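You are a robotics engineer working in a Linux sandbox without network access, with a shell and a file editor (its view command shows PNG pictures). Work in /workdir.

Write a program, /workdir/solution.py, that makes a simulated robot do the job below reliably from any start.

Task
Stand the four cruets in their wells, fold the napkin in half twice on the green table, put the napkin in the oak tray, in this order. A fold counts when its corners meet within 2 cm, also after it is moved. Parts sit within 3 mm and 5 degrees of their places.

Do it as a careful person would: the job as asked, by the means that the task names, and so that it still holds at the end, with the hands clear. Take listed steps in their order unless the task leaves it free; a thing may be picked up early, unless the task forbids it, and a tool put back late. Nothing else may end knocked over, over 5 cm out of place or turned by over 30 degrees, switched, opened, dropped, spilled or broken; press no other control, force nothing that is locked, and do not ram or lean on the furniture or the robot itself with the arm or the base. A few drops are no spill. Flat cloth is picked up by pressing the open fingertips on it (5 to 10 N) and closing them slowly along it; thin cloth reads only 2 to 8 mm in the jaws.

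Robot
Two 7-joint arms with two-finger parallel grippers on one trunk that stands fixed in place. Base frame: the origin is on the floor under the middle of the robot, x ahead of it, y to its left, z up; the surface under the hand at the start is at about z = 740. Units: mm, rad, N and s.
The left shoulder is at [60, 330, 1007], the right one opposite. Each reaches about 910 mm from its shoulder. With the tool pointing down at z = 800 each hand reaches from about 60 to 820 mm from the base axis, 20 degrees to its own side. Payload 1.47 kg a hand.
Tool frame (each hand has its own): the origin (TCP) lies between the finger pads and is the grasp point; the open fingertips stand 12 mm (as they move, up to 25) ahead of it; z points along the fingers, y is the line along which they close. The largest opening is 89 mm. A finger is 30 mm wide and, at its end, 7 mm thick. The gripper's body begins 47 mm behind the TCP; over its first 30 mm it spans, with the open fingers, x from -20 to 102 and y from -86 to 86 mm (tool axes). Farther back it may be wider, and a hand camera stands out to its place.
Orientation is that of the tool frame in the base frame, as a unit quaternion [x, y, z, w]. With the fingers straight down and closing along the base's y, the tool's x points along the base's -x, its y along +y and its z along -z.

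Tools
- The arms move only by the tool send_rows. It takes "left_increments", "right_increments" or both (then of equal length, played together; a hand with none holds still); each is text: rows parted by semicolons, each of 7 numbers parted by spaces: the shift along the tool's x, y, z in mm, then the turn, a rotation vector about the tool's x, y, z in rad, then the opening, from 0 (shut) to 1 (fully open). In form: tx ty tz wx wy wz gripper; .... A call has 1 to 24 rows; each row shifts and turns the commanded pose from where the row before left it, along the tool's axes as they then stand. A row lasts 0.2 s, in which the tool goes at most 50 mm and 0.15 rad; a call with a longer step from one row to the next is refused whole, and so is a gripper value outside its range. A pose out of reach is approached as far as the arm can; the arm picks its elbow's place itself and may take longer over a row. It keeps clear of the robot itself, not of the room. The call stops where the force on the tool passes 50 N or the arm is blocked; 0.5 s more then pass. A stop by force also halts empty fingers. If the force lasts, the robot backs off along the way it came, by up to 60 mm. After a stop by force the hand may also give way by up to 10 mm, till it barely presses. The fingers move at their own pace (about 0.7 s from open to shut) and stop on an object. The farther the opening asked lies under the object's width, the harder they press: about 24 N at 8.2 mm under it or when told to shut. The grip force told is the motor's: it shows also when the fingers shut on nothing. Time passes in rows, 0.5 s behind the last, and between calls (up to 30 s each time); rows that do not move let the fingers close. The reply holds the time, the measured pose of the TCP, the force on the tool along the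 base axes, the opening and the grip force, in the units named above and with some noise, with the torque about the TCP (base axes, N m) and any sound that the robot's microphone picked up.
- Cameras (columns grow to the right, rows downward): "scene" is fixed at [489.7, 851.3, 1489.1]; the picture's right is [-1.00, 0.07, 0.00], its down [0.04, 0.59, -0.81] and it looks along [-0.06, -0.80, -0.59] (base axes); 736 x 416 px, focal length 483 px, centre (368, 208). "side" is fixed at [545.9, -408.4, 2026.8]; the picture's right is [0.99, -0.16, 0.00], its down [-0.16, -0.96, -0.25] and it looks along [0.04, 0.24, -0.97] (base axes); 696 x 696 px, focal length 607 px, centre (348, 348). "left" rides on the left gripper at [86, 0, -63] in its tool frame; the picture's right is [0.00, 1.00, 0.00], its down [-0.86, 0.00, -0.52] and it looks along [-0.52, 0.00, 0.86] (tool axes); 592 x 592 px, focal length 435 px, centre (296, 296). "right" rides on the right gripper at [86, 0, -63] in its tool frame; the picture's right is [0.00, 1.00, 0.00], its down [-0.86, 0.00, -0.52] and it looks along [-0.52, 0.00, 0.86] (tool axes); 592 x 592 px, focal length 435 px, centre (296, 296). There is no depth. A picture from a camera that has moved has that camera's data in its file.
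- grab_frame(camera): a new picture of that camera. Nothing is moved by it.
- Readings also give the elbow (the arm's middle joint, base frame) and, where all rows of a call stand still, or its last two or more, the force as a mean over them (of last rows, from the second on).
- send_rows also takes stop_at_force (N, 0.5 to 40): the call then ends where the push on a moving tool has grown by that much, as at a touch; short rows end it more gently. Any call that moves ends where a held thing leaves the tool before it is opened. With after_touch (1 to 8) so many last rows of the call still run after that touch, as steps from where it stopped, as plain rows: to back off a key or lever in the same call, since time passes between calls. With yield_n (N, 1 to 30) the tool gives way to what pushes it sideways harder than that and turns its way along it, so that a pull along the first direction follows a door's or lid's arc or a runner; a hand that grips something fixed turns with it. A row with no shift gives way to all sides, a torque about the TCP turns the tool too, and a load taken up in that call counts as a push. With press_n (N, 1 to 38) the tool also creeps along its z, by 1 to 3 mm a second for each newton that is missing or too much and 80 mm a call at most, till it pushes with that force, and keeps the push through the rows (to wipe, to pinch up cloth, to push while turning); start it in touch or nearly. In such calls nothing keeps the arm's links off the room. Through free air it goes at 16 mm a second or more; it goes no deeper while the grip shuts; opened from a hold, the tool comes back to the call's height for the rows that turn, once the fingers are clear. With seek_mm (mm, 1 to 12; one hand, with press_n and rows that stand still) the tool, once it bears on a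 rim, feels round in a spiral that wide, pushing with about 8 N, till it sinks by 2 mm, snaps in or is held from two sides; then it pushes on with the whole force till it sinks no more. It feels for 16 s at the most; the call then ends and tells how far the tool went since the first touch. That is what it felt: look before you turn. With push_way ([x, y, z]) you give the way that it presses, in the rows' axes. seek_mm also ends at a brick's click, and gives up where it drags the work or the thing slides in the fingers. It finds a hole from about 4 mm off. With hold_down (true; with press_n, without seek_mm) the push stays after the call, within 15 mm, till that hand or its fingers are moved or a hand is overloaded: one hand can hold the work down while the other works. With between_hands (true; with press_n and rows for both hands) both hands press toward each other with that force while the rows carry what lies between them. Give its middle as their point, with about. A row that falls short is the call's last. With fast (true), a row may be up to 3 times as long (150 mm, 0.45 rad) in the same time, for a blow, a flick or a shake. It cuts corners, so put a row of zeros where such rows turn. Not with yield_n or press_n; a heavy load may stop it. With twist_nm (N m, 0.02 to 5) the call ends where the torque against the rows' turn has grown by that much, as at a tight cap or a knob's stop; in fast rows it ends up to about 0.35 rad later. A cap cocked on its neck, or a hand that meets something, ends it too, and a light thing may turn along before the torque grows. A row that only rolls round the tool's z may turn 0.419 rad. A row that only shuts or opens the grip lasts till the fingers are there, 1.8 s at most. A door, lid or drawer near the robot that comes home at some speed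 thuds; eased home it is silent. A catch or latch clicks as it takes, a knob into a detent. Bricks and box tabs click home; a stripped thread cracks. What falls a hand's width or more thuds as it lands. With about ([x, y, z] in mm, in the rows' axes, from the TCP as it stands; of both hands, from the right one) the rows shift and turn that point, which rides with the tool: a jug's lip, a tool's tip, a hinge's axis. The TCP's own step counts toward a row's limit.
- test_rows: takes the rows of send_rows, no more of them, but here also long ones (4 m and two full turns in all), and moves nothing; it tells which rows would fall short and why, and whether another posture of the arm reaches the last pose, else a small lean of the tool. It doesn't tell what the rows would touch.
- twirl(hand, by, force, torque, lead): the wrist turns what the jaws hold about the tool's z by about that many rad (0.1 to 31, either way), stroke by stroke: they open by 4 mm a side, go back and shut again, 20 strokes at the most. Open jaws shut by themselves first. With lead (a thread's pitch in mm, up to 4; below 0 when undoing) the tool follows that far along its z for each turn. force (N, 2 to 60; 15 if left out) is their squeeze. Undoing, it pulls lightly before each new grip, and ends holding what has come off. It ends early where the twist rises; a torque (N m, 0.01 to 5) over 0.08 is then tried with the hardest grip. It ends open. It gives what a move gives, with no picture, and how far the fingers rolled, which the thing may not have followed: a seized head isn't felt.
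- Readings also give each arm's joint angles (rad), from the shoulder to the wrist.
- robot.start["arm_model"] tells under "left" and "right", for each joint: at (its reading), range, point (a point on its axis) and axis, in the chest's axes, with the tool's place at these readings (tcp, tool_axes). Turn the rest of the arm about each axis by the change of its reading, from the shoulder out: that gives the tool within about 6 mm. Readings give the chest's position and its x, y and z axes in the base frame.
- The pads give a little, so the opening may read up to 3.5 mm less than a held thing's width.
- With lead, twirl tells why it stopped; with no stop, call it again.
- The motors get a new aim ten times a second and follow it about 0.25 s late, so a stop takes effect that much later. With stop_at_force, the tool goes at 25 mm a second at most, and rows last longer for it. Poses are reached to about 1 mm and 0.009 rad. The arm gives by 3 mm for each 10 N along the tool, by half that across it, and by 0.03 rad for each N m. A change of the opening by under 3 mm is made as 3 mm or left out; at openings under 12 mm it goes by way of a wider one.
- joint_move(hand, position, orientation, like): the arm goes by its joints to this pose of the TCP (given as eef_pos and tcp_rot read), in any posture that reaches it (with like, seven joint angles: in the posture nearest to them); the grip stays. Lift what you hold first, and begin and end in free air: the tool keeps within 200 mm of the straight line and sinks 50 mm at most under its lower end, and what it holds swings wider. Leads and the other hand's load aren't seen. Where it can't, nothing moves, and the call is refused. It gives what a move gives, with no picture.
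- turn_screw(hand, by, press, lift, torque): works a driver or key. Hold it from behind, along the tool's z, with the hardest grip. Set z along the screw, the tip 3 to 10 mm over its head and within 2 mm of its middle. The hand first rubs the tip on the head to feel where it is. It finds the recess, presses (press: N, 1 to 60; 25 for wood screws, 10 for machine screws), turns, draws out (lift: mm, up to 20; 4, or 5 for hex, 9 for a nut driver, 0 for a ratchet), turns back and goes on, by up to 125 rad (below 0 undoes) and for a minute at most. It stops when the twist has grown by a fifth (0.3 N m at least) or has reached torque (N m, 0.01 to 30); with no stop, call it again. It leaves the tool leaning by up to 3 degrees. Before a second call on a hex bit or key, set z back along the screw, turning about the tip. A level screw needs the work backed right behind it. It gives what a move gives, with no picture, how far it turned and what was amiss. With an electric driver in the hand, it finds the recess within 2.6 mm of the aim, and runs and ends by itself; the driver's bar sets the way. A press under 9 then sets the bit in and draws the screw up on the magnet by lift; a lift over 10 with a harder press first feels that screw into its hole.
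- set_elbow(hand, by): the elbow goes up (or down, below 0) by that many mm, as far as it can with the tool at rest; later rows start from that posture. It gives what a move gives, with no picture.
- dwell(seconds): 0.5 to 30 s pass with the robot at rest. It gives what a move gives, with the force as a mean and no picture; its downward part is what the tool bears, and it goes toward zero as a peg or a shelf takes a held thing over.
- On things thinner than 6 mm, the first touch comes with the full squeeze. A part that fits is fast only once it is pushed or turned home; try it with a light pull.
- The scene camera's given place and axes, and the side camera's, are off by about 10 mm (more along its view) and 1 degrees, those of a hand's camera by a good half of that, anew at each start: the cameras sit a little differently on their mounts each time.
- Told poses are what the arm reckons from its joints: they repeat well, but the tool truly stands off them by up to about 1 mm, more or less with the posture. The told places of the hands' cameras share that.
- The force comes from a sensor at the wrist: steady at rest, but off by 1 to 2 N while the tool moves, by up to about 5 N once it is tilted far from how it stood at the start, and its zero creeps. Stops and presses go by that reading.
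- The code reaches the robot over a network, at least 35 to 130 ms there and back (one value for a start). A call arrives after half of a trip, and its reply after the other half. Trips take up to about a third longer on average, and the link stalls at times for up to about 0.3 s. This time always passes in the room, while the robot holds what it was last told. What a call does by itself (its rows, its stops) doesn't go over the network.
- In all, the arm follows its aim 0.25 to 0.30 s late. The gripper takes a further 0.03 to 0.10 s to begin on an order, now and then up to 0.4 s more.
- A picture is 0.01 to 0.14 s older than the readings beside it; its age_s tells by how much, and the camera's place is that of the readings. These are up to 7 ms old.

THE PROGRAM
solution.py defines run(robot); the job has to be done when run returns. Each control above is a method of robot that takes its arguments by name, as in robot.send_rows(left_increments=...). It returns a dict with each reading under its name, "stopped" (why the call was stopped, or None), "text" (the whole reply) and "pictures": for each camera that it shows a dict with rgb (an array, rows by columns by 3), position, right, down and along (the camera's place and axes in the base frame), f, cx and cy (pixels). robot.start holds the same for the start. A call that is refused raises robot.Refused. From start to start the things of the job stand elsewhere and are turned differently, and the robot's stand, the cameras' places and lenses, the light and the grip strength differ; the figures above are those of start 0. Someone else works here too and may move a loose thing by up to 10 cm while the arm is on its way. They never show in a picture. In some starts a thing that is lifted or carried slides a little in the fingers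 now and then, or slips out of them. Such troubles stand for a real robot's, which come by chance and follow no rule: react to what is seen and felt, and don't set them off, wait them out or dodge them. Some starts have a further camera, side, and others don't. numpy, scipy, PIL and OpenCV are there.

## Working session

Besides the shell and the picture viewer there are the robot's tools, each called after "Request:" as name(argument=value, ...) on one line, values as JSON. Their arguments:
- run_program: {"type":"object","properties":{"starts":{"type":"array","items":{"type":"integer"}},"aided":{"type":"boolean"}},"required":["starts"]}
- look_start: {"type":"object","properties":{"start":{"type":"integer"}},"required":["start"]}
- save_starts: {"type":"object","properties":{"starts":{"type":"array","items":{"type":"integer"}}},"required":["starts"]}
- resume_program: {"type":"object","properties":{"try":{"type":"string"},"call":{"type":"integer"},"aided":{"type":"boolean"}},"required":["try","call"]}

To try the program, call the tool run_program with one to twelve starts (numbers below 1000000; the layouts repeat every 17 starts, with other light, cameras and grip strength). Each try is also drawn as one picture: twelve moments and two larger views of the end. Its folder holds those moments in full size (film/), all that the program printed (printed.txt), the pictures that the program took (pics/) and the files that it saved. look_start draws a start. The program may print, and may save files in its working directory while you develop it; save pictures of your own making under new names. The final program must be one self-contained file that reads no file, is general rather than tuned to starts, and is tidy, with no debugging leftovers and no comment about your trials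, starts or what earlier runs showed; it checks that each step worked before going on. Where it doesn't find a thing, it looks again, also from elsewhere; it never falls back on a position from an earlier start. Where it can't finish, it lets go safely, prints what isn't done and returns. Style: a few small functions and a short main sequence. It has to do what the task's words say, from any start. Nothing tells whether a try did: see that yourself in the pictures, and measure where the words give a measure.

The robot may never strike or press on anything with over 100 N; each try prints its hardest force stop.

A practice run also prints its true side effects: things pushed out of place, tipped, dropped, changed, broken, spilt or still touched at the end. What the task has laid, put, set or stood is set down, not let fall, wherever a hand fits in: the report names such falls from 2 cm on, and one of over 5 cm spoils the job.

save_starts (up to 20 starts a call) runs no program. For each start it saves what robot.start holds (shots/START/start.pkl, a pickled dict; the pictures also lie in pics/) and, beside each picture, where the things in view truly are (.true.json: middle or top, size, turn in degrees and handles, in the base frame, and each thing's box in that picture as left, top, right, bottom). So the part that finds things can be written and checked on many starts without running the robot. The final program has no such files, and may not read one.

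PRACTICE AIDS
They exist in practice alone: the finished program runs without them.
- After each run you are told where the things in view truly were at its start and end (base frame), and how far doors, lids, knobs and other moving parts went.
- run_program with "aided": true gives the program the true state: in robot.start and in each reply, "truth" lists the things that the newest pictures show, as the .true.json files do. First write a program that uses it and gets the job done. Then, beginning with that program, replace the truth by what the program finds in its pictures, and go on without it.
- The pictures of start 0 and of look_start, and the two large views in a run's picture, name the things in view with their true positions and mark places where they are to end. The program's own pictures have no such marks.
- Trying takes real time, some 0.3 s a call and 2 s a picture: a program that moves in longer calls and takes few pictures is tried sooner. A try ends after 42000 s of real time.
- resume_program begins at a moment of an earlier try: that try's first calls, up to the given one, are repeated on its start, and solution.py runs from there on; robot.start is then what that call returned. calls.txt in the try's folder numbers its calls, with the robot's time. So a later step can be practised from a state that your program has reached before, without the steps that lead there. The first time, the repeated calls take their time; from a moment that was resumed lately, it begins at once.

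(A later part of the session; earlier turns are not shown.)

```bash
cd /workdir; cat src/g_cloth_steps.py; cat dev/t_sw.py
```

```text
# ---------------------------------------------------------------- the napkin

WHOLE, STRIP, PACK = (NAPKIN, NAPKIN), (NAPKIN / 2, NAPKIN), (NAPKIN / 2, NAPKIN / 2)
FOLDING_PLACE = np.array([570.0, 10.0])     # of the first crease: there both hands reach all of the strip


def find_napkin(bot, scene, size, guess):
    """Look at the napkin from the robot's side, until it lies in the middle of the view."""
    guesses = [guess, guess + [0, 170, 0], guess - [0, 170, 0], guess + [120, 0, 0]]
    for _ in range(6):
        middle = guesses.pop(0)
        view = bot.look_from(RIGHT, at(middle - [130, 0, 0], 1120), 0)
        corners, share = spot_cloth(view, size, TABLE + 2)
        if corners is not None and norm((corners.mean(axis=0) - middle)[:2]) < 50:
            scene.napkin = corners
            return share
        if corners is not None:
            guesses.insert(0, corners.mean(axis=0))
        if not guesses:
            break
    raise Failed("the napkin is not to be seen")


def squeeze(bot, hands):
    """Fingers that bear on the table may stop short of their full force: let them take hold anew."""
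    for _ in range(4):
        anew = {hand: [(bot.pos(hand), bot.rot(hand), gap) for gap in (bot.gap(hand) + 5, 0, 0)]
                for hand in hands if bot.now[hand + "_grasp_force"] < 15}
        if anew:
            bot.play(anew)


def pinch(bot, spots, opening, force, rows, least):
    """Press the open fingertips on the cloth and close them along it; tells whether they hold enough of it.

    spots is {hand: (point, rotation, how far the hand shifts while it closes)}, least is {hand: thickness}."""
    def place(hand, gap):
        point, rot, shift = spots[hand]
        return point + shift * (1 - gap / opening) - rot.apply([0, 0, tip(gap)])
    for above in (40, 3):
        bot.line({hand: (place(hand, opening) + UP * above, spots[hand][1], opening) for hand in spots}, step=25)
    bot.grip(spots, [opening] * 3, press_n=force)
    bot.play({hand: [(bot.pos(hand) + place(hand, gap) - place(hand, opening) + [0.1 * (-1) ** row, 0, 0],
                      bot.rot(hand), gap) for row, gap in enumerate([*np.linspace(opening, 0, rows + 1)[1:], 0])]
              for hand in spots}, press_n=force)
    squeeze(bot, spots)
    if all(least[hand] <= bot.gap(hand) < 9 for hand in spots):
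        return True
    release(bot, spots, UP * 40)
    return False


def release(bot, hands, away):
    """Open the fingers, draw them off the cloth and lift them."""
    for _ in range(2):
        if not bot.line({hand: (bot.pos(hand) + UP * 3, None, 24) for hand in hands}):
            break
    bot.line({hand: (bot.pos(hand) + away, None, 24) for hand in hands}, step=30)
    upright = {hand: down(heading_of(bot.rot(hand).apply([-1, 0, 0]))) for hand in hands}
    bot.line({hand: (at(bot.pos(hand), ALOFT), upright[hand], OPEN) for hand in hands})


def lay(bot, ends, rots, heading, lean):
    """Lift the cloth by its middle line so that it hangs doubled, draw it down on the table and let go."""
    paths = {hand: [] for hand in ends}
    for t in np.linspace(0, 1, 13):
        ahead, height = (np.interp(t, [0, 0.4, 0.92, 1], way) for way in ([-235, -135, -14, 0], [162, 140, 15, 10]))
        trailing = Rot.from_rotvec(unit(heading + 90) * np.radians(lean * max(0, t - 0.3) / 0.7))
        for hand, end in ends.items():
            rot = trailing * rots[hand]
            paths[hand].append((end + unit(heading) * ahead + UP * height - rot.apply([0, 0, 25]), rot, 0))
    bot.line({hand: (bot.pos(hand) + UP * 176, None, None) for hand in ends}, step=30)
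    bot.line({hand: (path[0][0] + UP * 14, path[0][1], None) for hand, path in paths.items()}, step=30)
    bot.play(paths)
    release(bot, ends, UP * 60 + unit(heading) * 35)


def is_neat(bot, scene, size):
    """Where the corners do not meet, the outline is crooked or not the size of the folded napkin."""
    share = find_napkin(bot, scene, size, scene.napkin.mean(axis=0))
    return share > 0.6 and np.abs(lengths(scene.napkin) - np.tile(size[::-1], 2) + 2).max() < 12


def lay_strip(bot, scene):
    """Take the napkin at both ends of its middle line and lay it down as a strip."""
    far_right, far_left, near_left, near_right = scene.napkin
    left, right = (far_left + near_left) / 2, (far_right + near_right) / 2
    spots = {hand: (at(end - unit(heading_of(outward)) * 24, TABLE + 1), down(heading_of(outward)), 0)
             for hand, end, outward in ((RIGHT, right, right - left), (LEFT, left, left - right))}
    for hand, (point, rot, _) in spots.items():
        bot.swing(hand, at(point, ALOFT), rot)
    if not pinch(bot, spots, 46, 6, 10, {LEFT: 1.0, RIGHT: 1.0}):
        return False
    crease = at(np.maximum(FOLDING_PLACE, scene.tray[:2] + [30, 330]), TABLE)
    lay(bot, {hand: crease + [0, 145 * SIDE[hand], 0] for hand in SIDE}, {LEFT: down(90), RIGHT: down(-90)}, 0, 25)
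    scene.napkin = np.array([crease - [65, 0, 0]] * 4)
    return True


def fold_once(bot, scene):
    middle = on_tray(scene.tray, 20, 360, TABLE)
    for _ in range(4):
        find_napkin(bot, scene, WHOLE, middle)
        if lay_strip(bot, scene):
            if is_neat(bot, scene, STRIP):
                return
            raise Failed("the corners of the first fold do not meet")
    raise Failed("the fingers get no hold of the napkin")


def lay_pack(bot, scene):
    """Take the strip across its middle and lay it down doubled.

    On the open edge the fingertips lean and bear with their corners, so that they gather the lower layer too."""
    far_right, far_left, near_left, near_right = scene.napkin
    yaw = heading_of(far_left + near_left - far_right - near_right) - 90
    middle, half = scene.napkin.mean(axis=0), np.mean(lengths(scene.napkin)[1::2]) / 2
    far, near = middle + unit(yaw) * (half - 18), middle - unit(yaw) * (half - 16.5) + UP * 2.5
    spots = {LEFT: (far, down(yaw + 180), 0), RIGHT: (near, down(yaw, 14, yaw), 0)}
    bot.swing(LEFT, far + [30, 200, 190], down(yaw + 180), -180)
    bot.swing(RIGHT, near + UP * 130, down(yaw), -35)
    bot.go(LEFT, far + UP * 130)
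    held = pinch(bot, spots, 48, 16, 6, {LEFT: 2.25, RIGHT: 3.2})
    if held:
        ends = {hand: at(middle + [(norm(far - near) / 2 + 1) * SIDE[hand], -40, 0], TABLE) for hand in SIDE}
        lay(bot, ends, {LEFT: down(180), RIGHT: down(0, 14, 0)}, -90, 15)
        scene.napkin = scene.napkin + [0, 30, 0]
    bot.go(LEFT, bot.pos(LEFT) + [0, 350, 30])
    return held


def fold_again(bot, scene):
    for _ in range(6):
        if lay_pack(bot, scene):
            if is_neat(bot, scene, PACK):
                return
            raise Failed("the corners of the second fold do not meet")
        find_napkin(bot, scene, STRIP, scene.napkin.mean(axis=0))
    raise Failed("the fingers do not get hold of both layers of the napkin")


def take_pack(bot, scene):
    """The right hand takes the folded napkin by its last crease, and lifts that a little."""
    for _ in range(4):
        far_right, far_left, near_left, near_right = scene.napkin
        inward = unit(heading_of(far_right - near_right) + 90)
        point, rot = at((far_right + near_right) / 2 + inward * 5, TABLE + 4), down(heading_of(inward) + 90)
        bot.swing(RIGHT, at(point, ALOFT), rot, 120)
        if pinch(bot, {RIGHT: (point, rot, inward * 25)}, 50, 12, 10, {RIGHT: 2.6}):
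            bot.go(RIGHT, at(bot.pos(RIGHT) - inward * 10, TABLE + 50), step=20)
            return
        find_napkin(bot, scene, PACK, scene.napkin.mean(axis=0))
    raise Failed("the fingers get no hold of the folded napkin")


def put_in_tray(bot, scene):
    """Draw the folded napkin over the rim and into the compartment."""
    find_tray(bot, scene)
    take_pack(bot, scene)
    for left, z in ((190, TABLE + 90), (60, TABLE + 90), (-65, TABLE + 50)):
        bot.go(RIGHT, on_tray(scene.tray, COMPARTMENT_AHEAD + 2, left, z), down(scene.tray[2] + 180), step=20)
    onward = unit(scene.tray[2] - 90)
    bot.go(RIGHT, bot.pos(RIGHT) + onward * 10, None, 30, step=5)
    bot.go(RIGHT, bot.pos(RIGHT) + onward * 15 + UP * 40, step=10)
    bot.go(RIGHT, on_tray(scene.tray, 20, 100, ALOFT), None, OPEN, step=30)
    corners, _ = spot_cloth(find_tray(bot, scene), PACK, FLOOR + 4)
    if corners is None or norm(corners.mean(axis=0) - on_tray(scene.tray, COMPARTMENT_AHEAD, 0, FLOOR)) > 35:
        raise Failed("the napkin does not lie in the compartment")


# ---------------------------------------------------------------- the job

STEPS = ((stand_cruets, "stand the cruets in their wells"), (fold_once, "fold the napkin in half"),
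         (fold_again, "fold it in half again"), (put_in_tray, "put it in the tray"))


def let_go(bot):
    """Set down what the hands may hold, and lift them clear."""
    for hand in SIDE:
        if bot.asked[hand] == 0 and bot.gap(hand) > 1:
            bot.go(hand, at(bot.pos(hand), TABLE + 35), stop_at_force=5)
        bot.grip([hand], [min(OPEN, bot.gap(hand) + 20)])
        bot.go(hand, at(bot.pos(hand), max(ALOFT, bot.pos(hand)[2])))


def run(robot):
    bot, scene = Bot(robot), Scene()
    for index, (step, _) in enumerate(STEPS):
        try:
            step(bot, scene)
        except (Failed, robot.Refused) as trouble:
            let_go(bot)
            print(f"Stopped: {trouble}. Not done: {'; '.join(name for _, name in STEPS[index:])}.")
            return
    print("The cruets stand in their wells and the folded napkin lies in the tray.")
exec(open('/workdir/dev/base.py').read())
class R:
    Refused=Exception
    def __init__(s,st): s.start=st
def near_ik(bot,hand,pos,rot,like):
    def f(j):
        tcp,ax,el=bot.arm(hand,j); return np.r_[tcp-pos,300*cv2.Rodrigues(rot.as_matrix()@ax.T)[0].ravel(),j-like]
    return least_squares(f,like,max_nfev=60).x
class Sim(Bot):
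    def call(s,tool,**a):
        h=a['hand']; j0=np.array(s.now[h+'_joint angles']); p0=s.pos(h); p=np.array(a['position']); j=near_ik(s,h,p,Rot.from_quat(a['orientation']),np.array(a['like']))
        for t in np.linspace(0,1,8):
            tcp,ax,el=s.arm(h,j0+(j-j0)*t); s.el.append(el); d=p-p0; u=np.clip((tcp-p0)@d/max(d@d,1),0,1); s.dev.append(norm(tcp-p0-u*d)); s.tcp.append(tcp)
        s.n+=1; s.now.update({h+'_joint angles':j,h+'_eef_pos':p,h+'_tcp_rot':a['orientation']})
if len(sys.argv)>1: exec(open(sys.argv[1]).read())
seen=set()
for f in sorted(glob.glob('/workdir/shots/*/start.pkl')):
    k=int(f.split('/')[-2])%17
    if k in seen: continue
    seen.add(k); st=pickle.load(open(f,'rb')); import json
    T=[t for g in glob.glob(os.path.dirname(f)+'/pics/*.true.json') for t in (lambda j: j if isinstance(j,list) else j.get('things',[]))(json.load(open(g)))]
    tr=[t for t in T if t['name']=='oak tray']
    if not tr: continue
    tr=tr[0]; ty=(tr.get('centre') or tr['top'])[1]; tx=tr['centre'][0] if 'centre' in tr else tr['top'][0]+36
    b=Sim(R(st)); out=[]; NT=globals().get('NT',0); ST=globals().get('ST',0)
    cy=max(10,ty+330); cx=max(570,tx+30)
    for name,pos,rot,tuck in (('park',PARK[RIGHT][0],down(-90),90),('look',(tx+70,ty+100,1080),down(-90),90),('nap',(tx-110,ty+360,1120),down(0),NT),('strip',(tx+40,ty+220,915),down(-82),ST),
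          ('x',(cx+45,cy-145,915),down(-90),ST),('nap',(cx-195,cy,1120),down(0),NT),('pack',(cx-140,cy,872),down(0),-35),('x',(cx-140,cy-80,915),down(0),-35),('nap',(cx-195,cy+40,1120),down(0),NT),('look',(tx+70,ty+100,1080),down(-90),90),('take',(cx-65,cy-45,915),down(180),120)):
        b.el=[];b.dev=[];b.tcp=[];b.n=0; b.swing(RIGHT,pos,rot,tuck)
        if name!='x': out.append('%s %d/%d/%d'%(name,min(e[1] for e in b.el)-ty,max(b.dev),b.n))
    print(k,int(ty),' | '.join(out))
```

```bash
cd /workdir; cat src/b_view.py src/c_tray.py src/e_cloth.py; cat dev/base.py; cat dev/log.py; cat tools/build.sh
```

```text
# ---------------------------------------------------------------- seeing

class View:
    """A picture of a hand's camera. mount corrects the camera's told place (mm) and axes (mrad)."""

    def __init__(self, picture, mount):
        self.picture, self.mount = picture, mount
        self.told = np.array([picture["right"], picture["down"], picture["along"]], float)
        self.centre = np.array([picture["cx"], picture["cy"]]) - 0.5
        self.image = np.log(cv2.GaussianBlur(np.asarray(picture["rgb"], np.float32), (0, 0), 0.9) + 10)

    @property
    def eye(self):
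        return self.picture["position"] + self.mount[:3] @ self.told

    @property
    def axes(self):
        return cv2.Rodrigues(self.mount[3:] / 1000)[0] @ self.told

    def pixels(self, points):
        seen = (points - self.eye) @ self.axes.T
        return self.centre + self.picture["f"] * seen[..., :2] / np.maximum(seen[..., 2:], 1)

    def cast(self, pixels, z):
        """Where the rays through these pixels meet the height z."""
        rays = (pixels - self.centre) / self.picture["f"] @ self.axes[:2] + self.axes[2]
        return self.eye + rays * ((z - self.eye[2]) / rays[..., 2])[..., None]

    def grain(self, points):
        """The size of a pixel at these points."""
        return norm(points - self.eye, axis=-1, keepdims=True) / self.picture["f"]

    def colours(self, points):
        """Log of red, green and blue at these points; nan outside of the picture."""
        pixels = self.pixels(points).astype(np.float32).reshape(-1, 2)
        padded = np.resize(pixels, (len(pixels) // 1000 + 1, 1000, 2))
        found = cv2.remap(self.image, padded, None, cv2.INTER_LINEAR, borderValue=(np.nan,) * 3)
        return found.reshape(-1, 3)[:len(pixels)].reshape(points.shape)

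    def contrast(self, points, normals, width):
        """How much the colour changes across an outline, between width before and behind it."""
        change = self.colours(points + normals * width) - self.colours(points - normals * width)
        return np.nan_to_num(norm(change, axis=-1))

    def edges(self, points, normals, reach):
        """The pixel and the strength of the clearest edge within reach pixels of each point."""
        steps = np.arange(-reach, reach + 0.1, 0.25)[:, None, None]
        normals = normals * self.grain(points)
        strength = self.contrast(points + normals * steps, normals, 1.0)
        best = np.argmax(strength * (1 - 0.3 * (steps[..., 0] / reach) ** 2), axis=0)
        inside = (best > 0) & (best < len(steps) - 1)
        return self.pixels(points + normals * steps[best, 0]), strength[best, np.arange(len(best))] * inside


def fit(views, outline, guess, spread, reaches=(6, 3, 2)):
    """Move outline(view, values) -> (points, normals) onto the edges in the views.

    spread tells how far each value may be off. Gives the values and the share of the outline that was seen."""
    values = np.array(guess, float)
    for reach in reaches:
        found = [view.edges(*outline(view, values), reach) for view in views]

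        def misses(trial):
            parts = []
            for view, (pixels, _) in zip(views, found):
                points, normals = outline(view, trial)
                parts.append(np.sum((view.cast(pixels, points[:, 2]) - points) * normals / view.grain(points), axis=1))
            return np.concatenate(parts)
        strength = np.concatenate([strength for _, strength in found])
        weight = np.clip(strength / 0.2, 0, 1)
        values = least_squares(lambda trial: np.r_[weight * np.arcsinh(misses(trial) * 2), (trial - guess) / spread],
                               values, loss="cauchy", max_nfev=12).x
    return values, np.mean((np.abs(misses(values)) < 1.2) & (strength > 0.05))


def grid(centre, half, step):
    """Points of a level square around a point, as rows (along x) by columns (along y)."""
    steps = np.arange(-half, half + step / 2, step)
    return centre + np.stack(np.broadcast_arrays(steps[:, None], steps, 0.0), axis=-1)


def circle(count):
    return np.array([unit(angle) for angle in np.arange(count) * 360 / count])


def on_tray(tray, ahead, left, z):
    """A point given from the middle of the tray (x, y, yaw), whose wells lie ahead."""
    return at(tray, z) + unit(tray[2]) * ahead + unit(tray[2] + 90) * left


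def well_of(tray, cruet):
    return on_tray(tray, WELLS_AHEAD, cruet.well, RIM)


def ground_at(tray, points):
    """The height of what things at these points stand on."""
    offsets = points[..., :2] - tray[:2]
    inside = [abs(offsets @ unit(tray[2] + 90 * side)[:2]) < TRAY_SIZE[side] / 2 for side in (0, 1)]
    return np.where(np.all(inside, axis=0), FLOOR, TABLE)


def rims(tray, cruets=CRUETS, count=48):
    ring = circle(count)
    return (np.concatenate([well_of(tray, cruet) + ring * (cruet.radius + 1) for cruet in cruets]),
            np.tile(ring, (len(cruets), 1)))


def darkest_inside(view, points, normals, half, step):
    """The shift that puts an outline around something darker, and how well it does."""
    shifts = grid(np.zeros(3), half, step).reshape(-1, 1, 3)
    inside, outside = (view.colours(points + shifts + normals * side * 2).mean(axis=-1) for side in (-1, 1))
    score = np.nan_to_num(np.clip(outside - inside, -0.25, 0.25)).mean(axis=1)
    return shifts[score.argmax(), 0], score.max()


def spot_rectangle(view, feature, size, z, yaws):
    """The rectangle in which feature(colours) stands out most from its border: how much, and (x, y, yaw)."""
    points, patch = grid(at(view.cast(view.centre, z), z), 450, 5.0), grid(np.zeros(3), 280, 5.0)
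    values, best = np.nan_to_num(feature(view.colours(points))), (-np.inf,)
    for yaw in yaws:
        out = np.maximum(abs(patch @ unit(yaw)) - size[0] / 2, abs(patch @ unit(yaw + 90)) - size[1] / 2)
        inner, border = out < 0, (out > 5) & (out < 35)
        score = cv2.filter2D(values, -1, inner / inner.sum() - border / border.sum(), borderType=cv2.BORDER_CONSTANT)
        best = max(best, (score.max(), *points.reshape(-1, 3)[score.argmax()][:2], yaw))
    return best[0], np.array(best[1:])


def tray_outline(view, tray):
    """The tray's edges against the table: the foot of the sides that face the camera, the top of the others."""
    parts = []
    for side in range(4):
        out, along = unit(tray[2] + 90 * side), unit(tray[2] + 90 * side + 90)
        middle = at(tray, RIM) + out * TRAY_SIZE[side % 2] / 2
        middle[2] = TABLE if (view.eye - middle) @ out > 0 else RIM
        points = middle + np.outer(np.linspace(-0.45, 0.45, 30) * TRAY_SIZE[1 - side % 2], along)
        parts.append((points, np.tile(out, (30, 1))))
    return np.concatenate(parts, axis=1)


def spot_tray(view, yaw=None):
    """The tray as (x, y, yaw), or None. Its empty wells tell which way it lies, unless a former yaw does."""
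    def wood(colours):
        return np.clip((colours[..., 0] - colours[..., 1]) / 0.25 - 0.4, -1, 1)
    score, tray = spot_rectangle(view, wood, TRAY_SIZE, RIM, np.arange(-90, 90, 3) + (yaw or 0))
    if score < 0.8:
        return None
    tray = fit([view], tray_outline, tray, np.array([8, 8, 3]), (12, 6, 3))[0]
    if yaw is not None:
        return tray
    guesses = tray, tray + [0, 0, 180]
    matches = [darkest_inside(view, *rims(guess, count=16), 24, 2) for guess in guesses]
    choice = np.argmax([score for _, score in matches])
    return guesses[choice] + matches[choice][0] if matches[choice][1] > 0.06 else None


def calibrate(views, sightings, outline, guess):
    """Fit the values of an outline and the camera's place on its hand together; None if they do not fit.

    sightings are (view, point as that view shows it, function of the values that gives the point)."""
    mount, count = views[0].mount, len(guess)
    start, spread = np.r_[guess, mount], np.r_[np.full(count, 15), 6, 6, 9, 8, 8, 8]
    pixels = [view.pixels(point) for view, point, _ in sightings]

    def misses(values):
        mount[:] = values[count:]
        parts = [view.cast(pixel, point[2]) - where(values) for (view, point, where), pixel in zip(sightings, pixels)]
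        return np.r_[np.ravel(parts) / 2, (values - start) / spread]

    def mounted(view, values):
        mount[:] = values[count:]
        return outline(view, values)
    values, share = fit(views, mounted, least_squares(misses, start, loss="soft_l1").x, spread, (10, 6, 3, 2))
    mount[:] = (values if share > 0.65 else start)[count:]
    return values[:count] if share > 0.65 else None


def fit_tray(views, tray):
    """The tray's exact place from several views of its empty wells; this also calibrates the camera."""
    sightings = [(view, well_of(tray, cruet) + darkest_inside(view, *rims(tray, [cruet]), 28, 1)[0],
                  lambda values, cruet=cruet: well_of(values, cruet))
                 for view in views if view.eye[2] > RIM + 180 for cruet in CRUETS]
    return calibrate(views, sightings, lambda _, values: rims(values), tray)


def fit_well(view, tray, cruet):
    """The tray, shifted so that this cruet's well lies where the view shows it. None if it is not near."""
    shift, darkness = darkest_inside(view, *rims(tray, [cruet]), 16, 1)
    tray, share = fit([view], lambda _, values: rims(values, [cruet], 90), tray + shift, np.array([3, 3, 0.001]))
    return tray if darkness > 0.08 and share > 0.6 else None


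def cloth_outline(corners, z):
    """Points along the sides of a four-cornered piece of cloth, and their normals."""
    corners = np.c_[np.reshape(corners, (4, 2)), np.full(4, z)]
    sides = np.roll(corners, -1, axis=0) - corners
    points = corners[:, None] + sides[:, None] * np.linspace(0.04, 0.96, 30)[:, None]
    return points.reshape(-1, 3), np.repeat(np.cross(sides, UP) / norm(sides, axis=1, keepdims=True), 30, axis=0)


def spot_cloth(view, size, z):
    """Corners (far right, far left, near left, near right) of blue cloth of about this size, or None;
    and the share of the straight lines between them that its edges follow."""
    def blue(colours):
        return np.clip(1.3 * colours[..., 2] - colours[..., 1] - 0.3 * np.median(view.image[..., 2]), -0.4, 0.3)
    score, (*middle, yaw) = spot_rectangle(view, blue, size, z, np.arange(-45, 45, 3))
    if score < 0.12:
        return None, 0.0
    guess = [middle + (unit(yaw) * size[0] * ahead + unit(yaw + 90) * size[1] * left)[:2] / 2
             for ahead, left in ((1, -1), (1, 1), (-1, 1), (-1, -1))]
    corners, share = fit([view], lambda _, values: cloth_outline(values, z), np.ravel(guess), 12.0, (14, 8, 4, 3))
    return np.c_[corners.reshape(4, 2), np.full(4, z)], share


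def lengths(corners):
    """Of the far, left, near and right side."""
    return norm(np.roll(corners, -1, axis=0) - corners, axis=1)
import sys,glob,pickle,time,os; sys.path[:0]=['/workdir/tools','/workdir/dev']
exec(''.join(open(f).read() for f in sorted(glob.glob('/workdir/src/*.py'))))
from pics import pics
from wellfit import load
np.set_printoptions(precision=2,suppress=True,linewidth=200)
def V(m,mount=None):
    j=load(m['file']); j['position']=np.array(j['position'])
    if mount is None: mount=CAL.get(m['dir'].split('/')[-1]+('L' if m['hand']=='left' and m['tag']!='cruets' else '' if m['hand']=='right' else 'x'),np.zeros(6)).copy()
    return View(j,mount)
CAL=pickle.load(open('/workdir/v/mounts.pkl','rb')) if os.path.exists('/workdir/v/mounts.pkl') else {}
def tru(m,name,key='centre'):
    t=[t for t in m['truth'] if t['name']==name and key in t]; return t[0] if t else None
def VM(m): return V(m,np.array(m['mount'])) if 'mount' in m else V(m)
def tfoot(m,c):
    t=tru(m,c.name); return None if t is None else np.array(t['centre'])-UP*(c.height+(0 if c.shaker else .5))/2
def held_pairs():
    out=[]
    for d in sorted(glob.glob('/workdir/runs/01[2-9]_*')):
        M=pics(d.split('/')[-1],'','right')
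        for c in CRUETS:
            h=None
            for m in M:
                if abs(m['gap']-2*c.radius)>2 or not tru(m,c.name): continue
                if (m['tag'].startswith('held') or 'take' in m['tag']) and m['pos'][2]<800: h=m
                if h and (m['tag'].startswith('above') or 'insert' in m['tag']) and 880<m['pos'][2]<930 and tru(m,c.name)['tilt']<5: out.append((c,h,m)); h=None
    return out


# ======== dev
import time, os, json, sys, traceback
_out=open('log.txt','w'); _print=print
def print(*a): _print(*a,file=_out,flush=True)
np.set_printoptions(precision=1,suppress=True,linewidth=200)
_calls=[0]; _T0=time.time(); _truth=[None]; META=[]; K={}; _B=[None]; _stack=[]; _minel=[0]
def startno(): return int(os.getcwd().split('start')[-1].split('_')[0])
_call=Bot.call
def _logged(self,tool,**args):
    _B[0]=self
    try: st=_call(self,tool,**args)
    except Exception as e:
        _calls[0]+=1; print('  #',_calls[0],'REFUSED',tool,str(e)[:200]); raise
    _calls[0]+=1; r=self.now
    if tool=='grab_frame':
        h=args['camera']; _truth[0]=r.get('truth')
        for t in _truth[0] or []:
            if 'centre' in t: K[t['name']]=t
        META.append(dict(call=_calls[0],hand=h,tag='/'.join(_stack),pos=r[h+'_eef_pos'],rot=r[h+'_tcp_rot'],gap=self.gap(h),truth=_truth[0],mount=self.mount[h].tolist())); json.dump(META,open('meta.json','w'))
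    else:
        ex=[l[:110] for l in r['text'].split('\n') if not l.startswith(('left_','right_','chest','time_s','head pan')) and 'joints allow' not in l and 'stops so far' not in l and 'hardest press' not in l and not('as much as was asked' in l and _stack[-1] in('sink','set_down','put_fallen:sal','put_fallen:pep','put_fallen:vin','put_fallen:oil'))]
        if ex: print('  #',_calls[0],r.get('time_s'),_stack[-1:],ex,'ST=%s'%str(st)[:60] if st else '')
        _print(_calls[0],r['time_s'],_stack[-1:],tool,*['%s %s F %s gap %s %s el %s q %s'%(h[0],r[h+'_eef_pos'],r[h+'_force'],r[h+'_finger_gap'],r[h+'_grasp_force'],[int(x) for x in r[h+'_elbow']],[round(x,1) for x in r[h+'_joint angles']]) for h in SIDE if h+'_increments' in args or args.get('hand')==h],file=_all,flush=True)
    return st
_all=open('all.txt','w')
Bot.call=_logged
def _nap():
    t=K.get('napkin')
    if not t: return ''
    c=np.array(t['own_corners']); d=lambda i,j:norm(c[i]-c[j])
    return 'TRUE pairs %.0f %.0f all %.0f top %.0f %s'%(d(0,3),d(1,2),max(d(i,j) for i in range(4) for j in range(4)),t['top_z'],c[:,:2].astype(int).tolist())
def _cr(c):
    t=K.get(c.name); return None if t is None else (np.array(t['centre'])-UP*c.height/2).round(1),t and t['tilt']
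def _watch(name,report=None):
    if name not in globals(): return
    f=globals()[name]
    def g(*a,**k):
        _stack.append(name+''.join(':'+x.name[:3] for x in a if isinstance(x,Cruet)) if name not in('sink','set_down') else name)
        try: r=f(*a,**k)
        finally: _stack.pop()
        if report:
            try: print('%d t%.0f'%(_calls[0],_B[0].now['time_s']),name,*report(r,*a))
            except Exception as e: print('report',name,repr(e))
        return r
    globals()[name]=g
def _tray(s): return s.tray.round(1), K.get('oak tray') and (s.tray-np.r_[K['oak tray']['centre'][:2],K['oak tray']['yaw']+90]).round(1)
_watch('find_tray',lambda r,b,s:_tray(s)); _watch('measure_tray',lambda r,b,s:(*_tray(s),b.mount[RIGHT]))
_watch('survey_cruets',lambda r,b,s:(b.mount[LEFT],*[(c.name[:3],(s.feet[c]-(_cr(c)[0] if c.name in K else 0))[:2].round(1).tolist()) for c in s.feet]))
_watch('approach',lambda r,b,s,c,h:(c.name[:3],h,r,s.feet.get(c),*_cr(c)))
_watch('take',lambda r,b,s,c,h:(c.name[:3],h,r,b.gap(h),None if r is None else (foot_held(b,h,r)-_cr(c)[0])[:2]))
_watch('set_down',lambda r,b,s,c,h,*a:(s.feet.get(c),))
_watch('secure',lambda r,b,h,c,hold:(r,) if r else (r,b.gap(h),b.now[h+'_grasp_force'],b.pos(h),*_cr(c)))
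_watch('sink',lambda r,b,w,l,f:(r,'hold',l,'z %.1f'%(foot_held(b,RIGHT,l)[2]-FLOOR),'xy',(foot_held(b,RIGHT,l)-w)[:2],'el',b.now['right_elbow']))
_watch('insert',lambda r,b,s,c,h:(c.name[:3],r,*(((_cr(c)[0]-well_of(np.r_[K['oak tray']['centre'][:2],K['oak tray']['yaw']+90],c)),_cr(c)[1]) if c.name in K else ())))
_watch('stands_in',lambda r,v,c,w:(c.name[:3],r))
_watch('spot_cloth',lambda r,v,s,z:(None,) if r[0] is None else (r[0][:,:2].round().astype(int).tolist(),lengths(r[0]).round(),'%.2f'%r[1],_nap()))
_watch('squeeze',lambda r,b,sp,*a:[(h[0],b.gap(h),b.now[h+'_grasp_force']) for h in sp]); _watch('is_neat',lambda r,*a:(r,))
_watch('spot_fallen',lambda r,v,c,p:(c.name[:3],None if r[0] is None else r,*_cr(c))); _watch('take_fallen',lambda r,b,c,h,p,ro:(h,r,b.gap(h),b.now[h+'_joint angles'])); _watch('put_fallen',lambda r,b,c,h,p,ro:(h,r,p))
for _n in('seen_in_well','look_around','carry','seat','find_cruet','lay','find_napkin','stand_cruets','fold_once','fold_again','put_in_tray','let_go','pinch','release','lay_strip','lay_pack','take_pack'): _watch(_n)
STEPS=tuple((globals()[f.__name__],n) for f,n in STEPS)
_run=run
def run(robot):
    try: _run(robot)
    except Exception: print(traceback.format_exc())
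    print('END real %.0f'%(time.time()-_T0),'t',_B[0].now['time_s'],_nap())
#!/bin/bash
cd /workdir; cat src/*.py > solution.py; for f in "$@"; do cat dev/$f.py >> solution.py; done; python3 -m py_compile solution.py && wc -l solution.py
```

```bash
cd /workdir; cat src/f_cruet_steps.py
```

```text
# ---------------------------------------------------------------- the cruets

GRASP = 50.0            # height of the grip above a cruet's foot
LYING_GRASP = 33.0      # and above the table, when it has fallen over
SLIDE = 10.0            # a cruet that has slid farther than this in the fingers is set down and gripped anew
WELL_TUCK = 130.0       # keeps the right elbow off the wall behind the tray
TRAY_LOOKOUTS = PARK[RIGHT][0], (560, -130, 1100), (450, -60, 1120)
CRUET_LOOKOUTS = ((500, 100, 1120), 90), ((500, 400, 1100), 270)
SEARCH = (400, 300), (650, 300), (450, 20), (700, 20)
TIPPING_WRIST = np.array([345.0, -10.0, 0.0])       # above this place the right wrist can lay the hand nearly level


def find_tray(bot, scene):
    """Look for the tray from high up; gives the view that shows it."""
    known = scene.tray is not None
    for pos in ([on_tray(scene.tray, 70, 100, 1080)] if known else []) + list(TRAY_LOOKOUTS):
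        view = bot.look_from(RIGHT, pos, -90, PARK[RIGHT][2])
        tray = spot_tray(view, scene.tray[2] if known else None)
        if tray is not None:
            scene.tray = tray
            return view
    raise Failed("the tray is not to be seen")


def measure_tray(bot, scene):
    """Circle the empty wells with the right hand's camera."""
    for _ in range(3):
        find_tray(bot, scene)
        yaw, views = scene.tray[2], []
        bot.swing(RIGHT, on_tray(scene.tray, WELLS_AHEAD, 30, 930), down(yaw - 90), WELL_TUCK)
        for ahead, left, z, turn in ((0, 30, 930, -90), (-30, 0, 930, -180), (0, -30, 930, -260), (0, 30, 840, -260),
                                     (0, 0, 840, -175), (0, 0, 840, -90)):
            bot.go(RIGHT, on_tray(scene.tray, WELLS_AHEAD + ahead, left, z), down(yaw + turn))
            views.append(bot.look(RIGHT))
        tray = fit_tray(views, scene.tray)
        if tray is not None:
            scene.tray = tray
            return
    raise Failed("the wells are not to be made out")


def distance(hand, points):
    return norm(points[..., :2] - SHOULDER[hand], axis=-1)


def hand_for(point):
    return RIGHT if distance(RIGHT, point) <= REACH else LEFT


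def tuck_for(hand, point):
    return np.interp(point[1], [-150, 100], [WELL_TUCK, 60]) * (hand == RIGHT)


def room(points, others):
    """How far the nearest of the other cruets stands from these points, as far as that matters."""
    return min([norm((point - other)[:2]) for point in points for other in others] + [75])


def others_of(scene, cruet):
    """The places that the other cruets take up now or later."""
    return [*scene.feet.values(), *(well_of(scene.tray, other) for other in CRUETS if other != cruet)]


def places(scene, cruet, centre, half):
    """Where near centre this cruet may stand: on the table, off the leaflet behind the tray and off the others."""
    feet = grid(at(centre, 0), half, 3.0).reshape(-1, 3)
    feet[:, 2] = ground_at(scene.tray, feet)
    ahead, left = (feet[:, :2] - scene.tray[:2]).T
    free = (ahead > -200) & (left > -130) & ((ahead < 250) | (left > 380)) & (distance(LEFT, feet) < 1100)
    for other in [foot for which, foot in scene.feet.items() if which != cruet]:
        free &= norm((feet - other)[:, :2], axis=1) > 25
    return feet[free]


def note_cruet(scene, cruet, views, centre, half):
    """Look for a standing cruet near centre; gives its foot, which the scene keeps, or None."""
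    foot = spot_cruet(views, cruet, places(scene, cruet, centre, half))
    if foot is not None:
        scene.feet[cruet] = foot
    return foot


def survey_cruets(bot, scene):
    """See the cruets from both sides with the left hand's camera, which calibrates it too."""
    views = [bot.look_from(LEFT, *lookout) for lookout in CRUET_LOOKOUTS]
    middle = np.mean([view.eye for view in views], axis=0)
    fit_cruets(views, places(scene, None, middle, 330))
    for some in (views, views[:1], views[1:]):
        for cruet in reversed(CRUETS):
            if cruet not in scene.feet:
                note_cruet(scene, cruet, some, middle, 330)
    scene.table = views[0]


def look_around(bot, scene, place):
    """Two views of a place, from either side of the arm's way to it."""
    hand = hand_for(place)
    bearing = heading_of(place[:2] - SHOULDER[hand])
    middle = at(SHOULDER[hand], 1050) + unit(bearing) * np.clip(distance(hand, place) - 40, 260, 540)
    middle[1] = max(middle[1], scene.tray[1] + 130)
    spots = [middle + unit(bearing + turn) * 90 for turn in (-90, 90)]
    return [bot.look_from(hand, spot, heading_of(place - spot), tuck_for(hand, spot)) for spot in spots]


def take_fallen(bot, cruet, hand, point, rot):
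    """Grip a lying cruet and lift it; tells whether the hand holds it."""
    bot.park(OTHER[hand])
    bot.swing(hand, at(point, ALOFT), rot, tuck_for(hand, point))
    bot.go(hand, point + UP * 70, rot, 2 * cruet.radius + 20)
    if not bot.go(hand, point, stop_at_force=6):
        bot.grip([hand], [2 * cruet.radius + 4, 0])
    if not holds(bot, hand, cruet):
        bot.grip([hand], [2 * cruet.radius + 20])
    bot.go(hand, at(point, ALOFT))
    return holds(bot, hand, cruet)


def put_fallen(bot, cruet, hand, point, rot):
    """Bring the held cruet to the table and let go of it; gives the place."""
    if not bot.swing(hand, at(point, ALOFT), rot, tuck_for(hand, point)):
        bot.go(hand, point + UP * 25, rot)
    if holds(bot, hand, cruet):
        bot.go(hand, point - UP * 10, stop_at_force=3, step=4)
    bot.grip([hand], [2 * cruet.radius + 4, 2 * cruet.radius + 20])
    bot.go(hand, at(bot.pos(hand), ALOFT))
    return bot.pos(hand)


def stand_up(bot, scene, cruet, point, heading):
    """Lay a fallen cruet in a free lane, its top ahead; or, where it lies so, take it aslant and tip it upright.

    Gives the place to look for it afterwards."""
    others = others_of(scene, cruet)
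    free = max(range(-120, 21, 20), key=lambda y: min(abs(y - other[1]) for other in others))
    lane = np.array([490, free, TABLE + LYING_GRASP])

    def cost(yaw):
        roll = abs(wrap(yaw + 180 - heading_of(point[:2] - SHOULDER[hand_for(point)])))
        return max(roll, 120) - 2 * room([point - unit(yaw) * out for out in (50, 90)], others)
    if norm(point - lane) < 30 and abs(wrap(heading)) < 15:
        hand, taken, goal = RIGHT, down(heading + 180, 30, heading + 180), lane + [90, 0, 3]
        outward = heading_of(goal - TIPPING_WRIST)
        put = down(outward + 180, 60, outward)
    else:
        yaw = min(heading, heading + 180, key=cost)
        hand, taken, goal, put = hand_for(point), down(yaw), lane, down(yaw - heading)
    return put_fallen(bot, cruet, hand, goal, put) if take_fallen(bot, cruet, hand, point, taken) else point


def find_cruet(bot, scene, cruet):
    """Search the table for a cruet, beginning where it was left, and stand it up if it has fallen over.

    Tells whether it stands. One that lies hard by the others has to wait until they are gone."""
    waiting = [at(place, TABLE) for place in (scene.left_at.get(cruet, SEARCH[1]), *SEARCH, scene.tray)]
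    for _ in range(14):
        place = waiting.pop(0)
        views = look_around(bot, scene, place)
        foot, heading = spot_fallen(views, cruet, places(scene, cruet, place, 180))
        if foot is not None:
            point = foot + unit(heading) * 36 + UP * (LYING_GRASP - cruet.radius)
            if room([point], scene.feet.values()) < cruet.radius + 45:
                break
            scene.left_at[cruet] = at(stand_up(bot, scene, cruet, point, heading), TABLE)
            waiting[:0] = scene.left_at[cruet], place
        elif note_cruet(scene, cruet, views, place, 180) is not None:
            return True
        if not waiting:
            break
    return False


def grasp_rotation(hand, foot, cruet, others):
    """Fingers and camera clear of the other cruets; leaning outward where the arm is at full stretch."""
    bearing, beyond = heading_of(foot[:2] - SHOULDER[hand]), distance(hand, foot) - REACH
    rolls = np.arange(-40, 41, 10) if beyond > 0 else np.arange(-130, 101, 10)

    def cost(yaw):
        across = unit(yaw + 90)
        fingers = room([foot + across * side * (cruet.radius + out) for side in (-1, 1) for out in (0, 30)], others)
        camera = room([foot - unit(yaw) * out for out in (40, 80)], others)
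        return abs(wrap(yaw - (bearing + 180 if hand == LEFT else 270))) / 90 - fingers / 5 - min(camera, 50) / 20
    yaw = min(bearing + 180 + SIDE[hand] * rolls, key=cost)
    return down(yaw, beyond / 3 + 8 if beyond > 0 else 0, yaw + 180)


def holds(bot, hand, cruet):
    return abs(bot.gap(hand) - 2 * cruet.radius + 0.5) < 2.5


def foot_held(bot, hand, hold):
    return bot.pos(hand) + bot.rot(hand).apply(hold)


def approach(bot, scene, cruet, hand):
    """Bring the open hand over the cruet; tells whether it stands where it was last seen."""
    foot = scene.feet.pop(cruet)
    rot = grasp_rotation(hand, foot, cruet, others_of(scene, cruet))
    bot.park(OTHER[hand])
    bot.swing(hand, at(foot, ALOFT + 15), rot, tuck_for(hand, foot))
    bot.go(hand, foot + UP * 122, rot, 2 * cruet.radius + 26)
    seen = note_cruet(scene, cruet, [bot.look(hand)], foot, 50)
    return seen is not None and norm(seen - foot) < 20


def take(bot, scene, cruet, hand):
    """Grip the cruet under the hand; gives its foot in the tool's frame, or None."""
    width, foot = 2 * cruet.radius, scene.feet.pop(cruet)
    bot.go(hand, foot + UP * 115)
    if not bot.go(hand, foot + UP * GRASP, stop_at_force=6):
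        foot = fit_foot(bot.look(hand), cruet, foot)
        if not bot.go(hand, foot + UP * GRASP, stop_at_force=6):
            bot.grip([hand], [width + 4, 0])
        if holds(bot, hand, cruet):
            return bot.rot(hand).inv().apply(fit_foot(bot.look(hand), cruet, foot) - bot.pos(hand))
        bot.grip([hand], [width + 26])
    bot.go(hand, at(bot.pos(hand), ALOFT))
    return None


def secure(bot, hand, cruet, hold):
    """Whether the cruet is still squeezed and has not slid far."""
    if not holds(bot, hand, cruet) or bot.now[hand + "_grasp_force"] < 10:
        return False
    foot = foot_held(bot, hand, hold)
    return foot[2] - fit_sunk(bot.look(hand), cruet, foot)[2] < SLIDE


def carry(bot, scene, cruet, hand, hold, goal, rot):
    """Take the held cruet to above a point, as low as the other things allow; tells whether that went well."""
    start = bot.pos(hand)
    way = np.linspace(start, goal, 50)[:, :2]
    crowded = any(norm(way - other[:2], axis=1).min() < 75 for other in scene.feet.values())
    z = ALOFT if crowded or ground_at(scene.tray, start) > TABLE else start[2] + 40
    if bot.go(hand, start + UP * 25) or not secure(bot, hand, cruet, hold):
        return False
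    stopped = bot.go(hand, at(start, z)) or bot.go(hand, at(goal, z), rot, step=30)
    return not stopped and secure(bot, hand, cruet, hold)


def set_down(bot, scene, cruet, hand, hold):
    """Lower the cruet, if it is still between the fingers, until it stands; and let go."""
    if bot.gap(hand) > cruet.radius:
        foot = foot_held(bot, hand, hold)
        scene.feet[cruet] = at(foot, ground_at(scene.tray, foot))
        bot.go(hand, bot.pos(hand) + scene.feet[cruet] - foot - UP * 6, stop_at_force=4, step=4)
    bot.grip([hand], [2 * cruet.radius + 24])
    bot.go(hand, at(bot.pos(hand), ALOFT))


def relay_spot(scene, foot):
    """An even, free place that both hands reach, not far from foot."""
    spots = grid(np.array([450, 300, TABLE]), 200, 10.0).reshape(-1, 3)
    spots = spots[(distance(RIGHT, spots) < REACH - 15) & (distance(LEFT, spots) > 280)]
    rings = np.concatenate([circle(12) * radius for radius in (10, 25, 45)])
    uneven = np.nan_to_num(scene.table.colours(spots[:, None] + rings).std(axis=1).max(axis=1), nan=1)
    crowding = sum(np.maximum(0, 90 - norm(spots - other, axis=1)) for other in scene.feet.values())
    return spots[np.argmin(norm(spots - foot, axis=1) + 3000 * uneven + 100 * crowding)]


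def relay(bot, scene, cruet, hold):
    """The left hand sets its cruet down where the right hand reaches it."""
    foot = foot_held(bot, LEFT, hold)
    spot = relay_spot(scene, foot)
    before, after = (heading_of(point[:2] - SHOULDER[LEFT]) for point in (foot, spot))
    turn = Rot.from_euler("z", after - before, degrees=True)
    carry(bot, scene, cruet, LEFT, hold, spot + turn.apply(bot.pos(LEFT) - foot), turn * bot.rot(LEFT))
    set_down(bot, scene, cruet, LEFT, hold)


def sink(bot, well, hold, feel):
    """Lower the held cruet into the well; tells whether it reached the floor. With feel, it may search on the rim."""
    def above_floor():
        return foot_held(bot, RIGHT, hold)[2] - FLOOR
    rot, lead = bot.rot(RIGHT), bot.rot(RIGHT).apply(hold)
    for _ in range(2):
        bot.go(RIGHT, well - lead + UP * 14, rot)
    bot.go(RIGHT, at(well, FLOOR - 8) - lead, rot, stop_at_force=5, step=3)
    if above_floor() > 3:
        bot.grip([RIGHT], [0] * 8, press_n=10)
    if above_floor() > 4 and feel:
        bot.grip([RIGHT], [0] * 3, press_n=10, seek_mm=6)
    return above_floor() < 4


def beside_wells(scene):
    return on_tray(scene.tray, WELLS_AHEAD, 260, ALOFT)


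def seat(bot, scene, cruet, hold):
    """Look at the well and at the held cruet and put one in the other; tells whether it is in.

    The hand comes from beside the tray, and goes back there with a cruet that does not go in."""
    for feel in (False, False, True):
        rot = down(scene.tray[2] - 90)
        if ground_at(scene.tray, bot.pos(RIGHT)) == TABLE or bot.pos(RIGHT)[2] > ALOFT + 50:
            bot.swing(RIGHT, beside_wells(scene), rot, WELL_TUCK)
        if not holds(bot, RIGHT, cruet) or bot.go(RIGHT, at(well_of(scene.tray, cruet), ALOFT), rot):
            break
        view = bot.look(RIGHT)
        tray = fit_well(view, scene.tray, cruet)
        if tray is None:
            find_tray(bot, scene)
            continue
        slid = bot.rot(RIGHT).inv().apply(fit_sunk(view, cruet, foot_held(bot, RIGHT, hold)) - bot.pos(RIGHT))
        scene.tray = tray
        if norm(slid - hold) > SLIDE:
            break
        if sink(bot, well_of(tray, cruet), slid, feel):
            return True
        bot.go(RIGHT, at(bot.pos(RIGHT), ALOFT))
    if holds(bot, RIGHT, cruet):
        bot.go(RIGHT, beside_wells(scene))
    return False


def seen_in_well(bot, scene, cruet):
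    well = well_of(scene.tray, cruet)
    bot.go(RIGHT, at(well, ALOFT), down(scene.tray[2] - 90))
    return stands_in(bot.look(RIGHT), cruet, well)


def insert(bot, scene, cruet, hold):
    """The right hand stands its cruet in the well; tells whether it is seen to stand there."""
    arrived = carry(bot, scene, cruet, RIGHT, hold, beside_wells(scene), down(scene.tray[2] - 90))
    if not (arrived and seat(bot, scene, cruet, hold)):
        set_down(bot, scene, cruet, RIGHT, hold)
        return False
    bot.grip([RIGHT], [2 * cruet.radius + 16])
    bot.go(RIGHT, at(bot.pos(RIGHT), ALOFT))
    return seen_in_well(bot, scene, cruet)


def stand_cruet(bot, scene, cruet):
    """Bring a cruet from wherever it is to its well; tells whether that worked."""
    for _ in range(8):
        if cruet not in scene.feet and not find_cruet(bot, scene, cruet):
            break
        hand = hand_for(scene.feet[cruet])
        hold = take(bot, scene, cruet, hand) if approach(bot, scene, cruet, hand) else None
        if hold is not None and hand == LEFT:
            relay(bot, scene, cruet, hold)
        done = hold is not None and hand == RIGHT and insert(bot, scene, cruet, hold)
        scene.left_at[cruet] = bot.pos(hand)
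        if done:
            return True
    return False


def stand_cruets(bot, scene):
    measure_tray(bot, scene)
    survey_cruets(bot, scene)
    seated = []
    for _ in range(3):
        seated += [cruet for cruet in CRUETS if cruet not in seated and stand_cruet(bot, scene, cruet)]
        bot.grip([RIGHT], [OPEN])
        view = find_tray(bot, scene)
        seated = [cruet for cruet in seated
                  if stands_in(view, cruet, well_of(scene.tray, cruet)) or seen_in_well(bot, scene, cruet)]
        if len(seated) == len(CRUETS):
            return
    raise Failed("not in their wells: " + ", ".join(cruet.name for cruet in CRUETS if cruet not in seated))
```

```bash
cd /workdir; sed -i "s/Refused=Exception/class Refused(Exception): pass/; s/(cx-140,cy,872)/(cx-140,cy,915)/" dev/t_sw.py; time python3 dev/t_sw.py 2>&1 | cut -c1-200
```

```text
0 -430 park -6/77/3 | look 186/2/2 | nap 91/16/3 | strip 103/6/2 | nap 131/30/1 | pack 131/3/2 | nap 102/1/4 | look 104/16/3 | take 186/8/2
1 -480 park -15/61/3 | look 232/1/2 | nap 80/44/4 | strip 113/7/2 | nap 181/30/1 | pack 181/3/2 | nap 153/1/4 | look 96/41/4 | take 232/10/2
10 -480 park 5/92/3 | look 243/6/1 | nap 28/128/5 | strip 84/7/2 | nap 181/30/1 | pack 181/3/2 | nap 152/1/4 | look 65/103/5 | take 243/10/2
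11 -330 park -46/57/4 | look 97/1/2 | nap 37/10/3 | strip 45/6/2 | nap 30/30/1 | pack 30/3/2 | nap 2/1/4 | look 34/11/3 | take 106/19/1
12 -380 park -64/80/3 | look 147/3/3 | nap 93/4/3 | strip 96/21/1 | nap 90/29/1 | pack 90/3/2 | nap 68/2/3 | look 93/5/3 | take 148/8/2
13 -380 park -19/56/3 | look 145/0/1 | nap -50/111/5 | strip 26/6/2 | nap 81/30/1 | pack 81/3/2 | nap 52/1/4 | look -11/84/5 | take 145/7/2
14 -330 park -26/54/5 | look 97/1/2 | nap 37/10/3 | strip 46/6/2 | nap 31/30/1 | pack 31/3/2 | nap 2/1/4 | look 34/11/3 | take 106/19/1
15 -380 park -66/81/3 | look 145/0/1 | nap -51/111/5 | strip 26/6/2 | nap 81/30/1 | pack 81/3/2 | nap 52/1/4 | look -11/84/5 | take 145/7/2
16 -330 park -26/54/5 | look 97/4/3 | nap 67/4/3 | strip 63/5/2 | nap 40/29/1 | pack 40/3/2 | nap 18/2/3 | look 52/5/3 | take 112/6/2
2 -280 park -56/46/5 | look 47/0/1 | nap -75/74/4 | strip -21/6/2 | nap 6/29/1 | pack 6/3/2 | nap -21/3/3 | look -34/47/4 | take 47/6/2
3 -380 park -33/60/3 | look 146/1/2 | nap 61/13/3 | strip 76/6/2 | nap 81/30/1 | pack 81/3/2 | nap 52/1/4 | look 69/14/3 | take 146/24/1
4 -330 park -44/60/4 | look 97/4/3 | nap 67/4/3 | strip 63/5/2 | nap 40/29/1 | pack 40/3/2 | nap 18/2/3 | look 52/5/3 | take 112/6/2
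5 -380 park -45/65/3 | look 145/0/1 | nap -50/111/5 | strip 26/6/2 | nap 81/30/1 | pack 81/3/2 | nap 52/1/4 | look -11/84/5 | take 145/7/2
6 -330 park -39/68/3 | look 95/0/1 | nap -74/94/5 | strip 2/6/2 | nap 31/30/1 | pack 31/3/2 | nap 2/1/4 | look -42/70/5 | take 95/6/2
7 -430 park 14/90/4 | look 184/2/3 | nap 123/4/3 | strip 126/21/1 | nap 140/29/1 | pack 140/3/2 | nap 118/2/3 | look 134/6/3 | take 184/9/2
8 -330 park -30/59/4 | look 95/0/1 | nap -74/93/5 | strip 2/6/2 | nap 31/30/1 | pack 31/3/2 | nap 2/1/4 | look -42/70/5 | take 95/6/2
9 -330 park -51/58/3 | look 97/0/1 | nap -18/27/4 | strip 25/6/2 | nap 31/30/1 | pack 31/3/2 | nap 2/1/4 | look -7/23/4 | take 100/19/1
real	0m10.011s
user	0m10.022s
sys	0m0.075s
```

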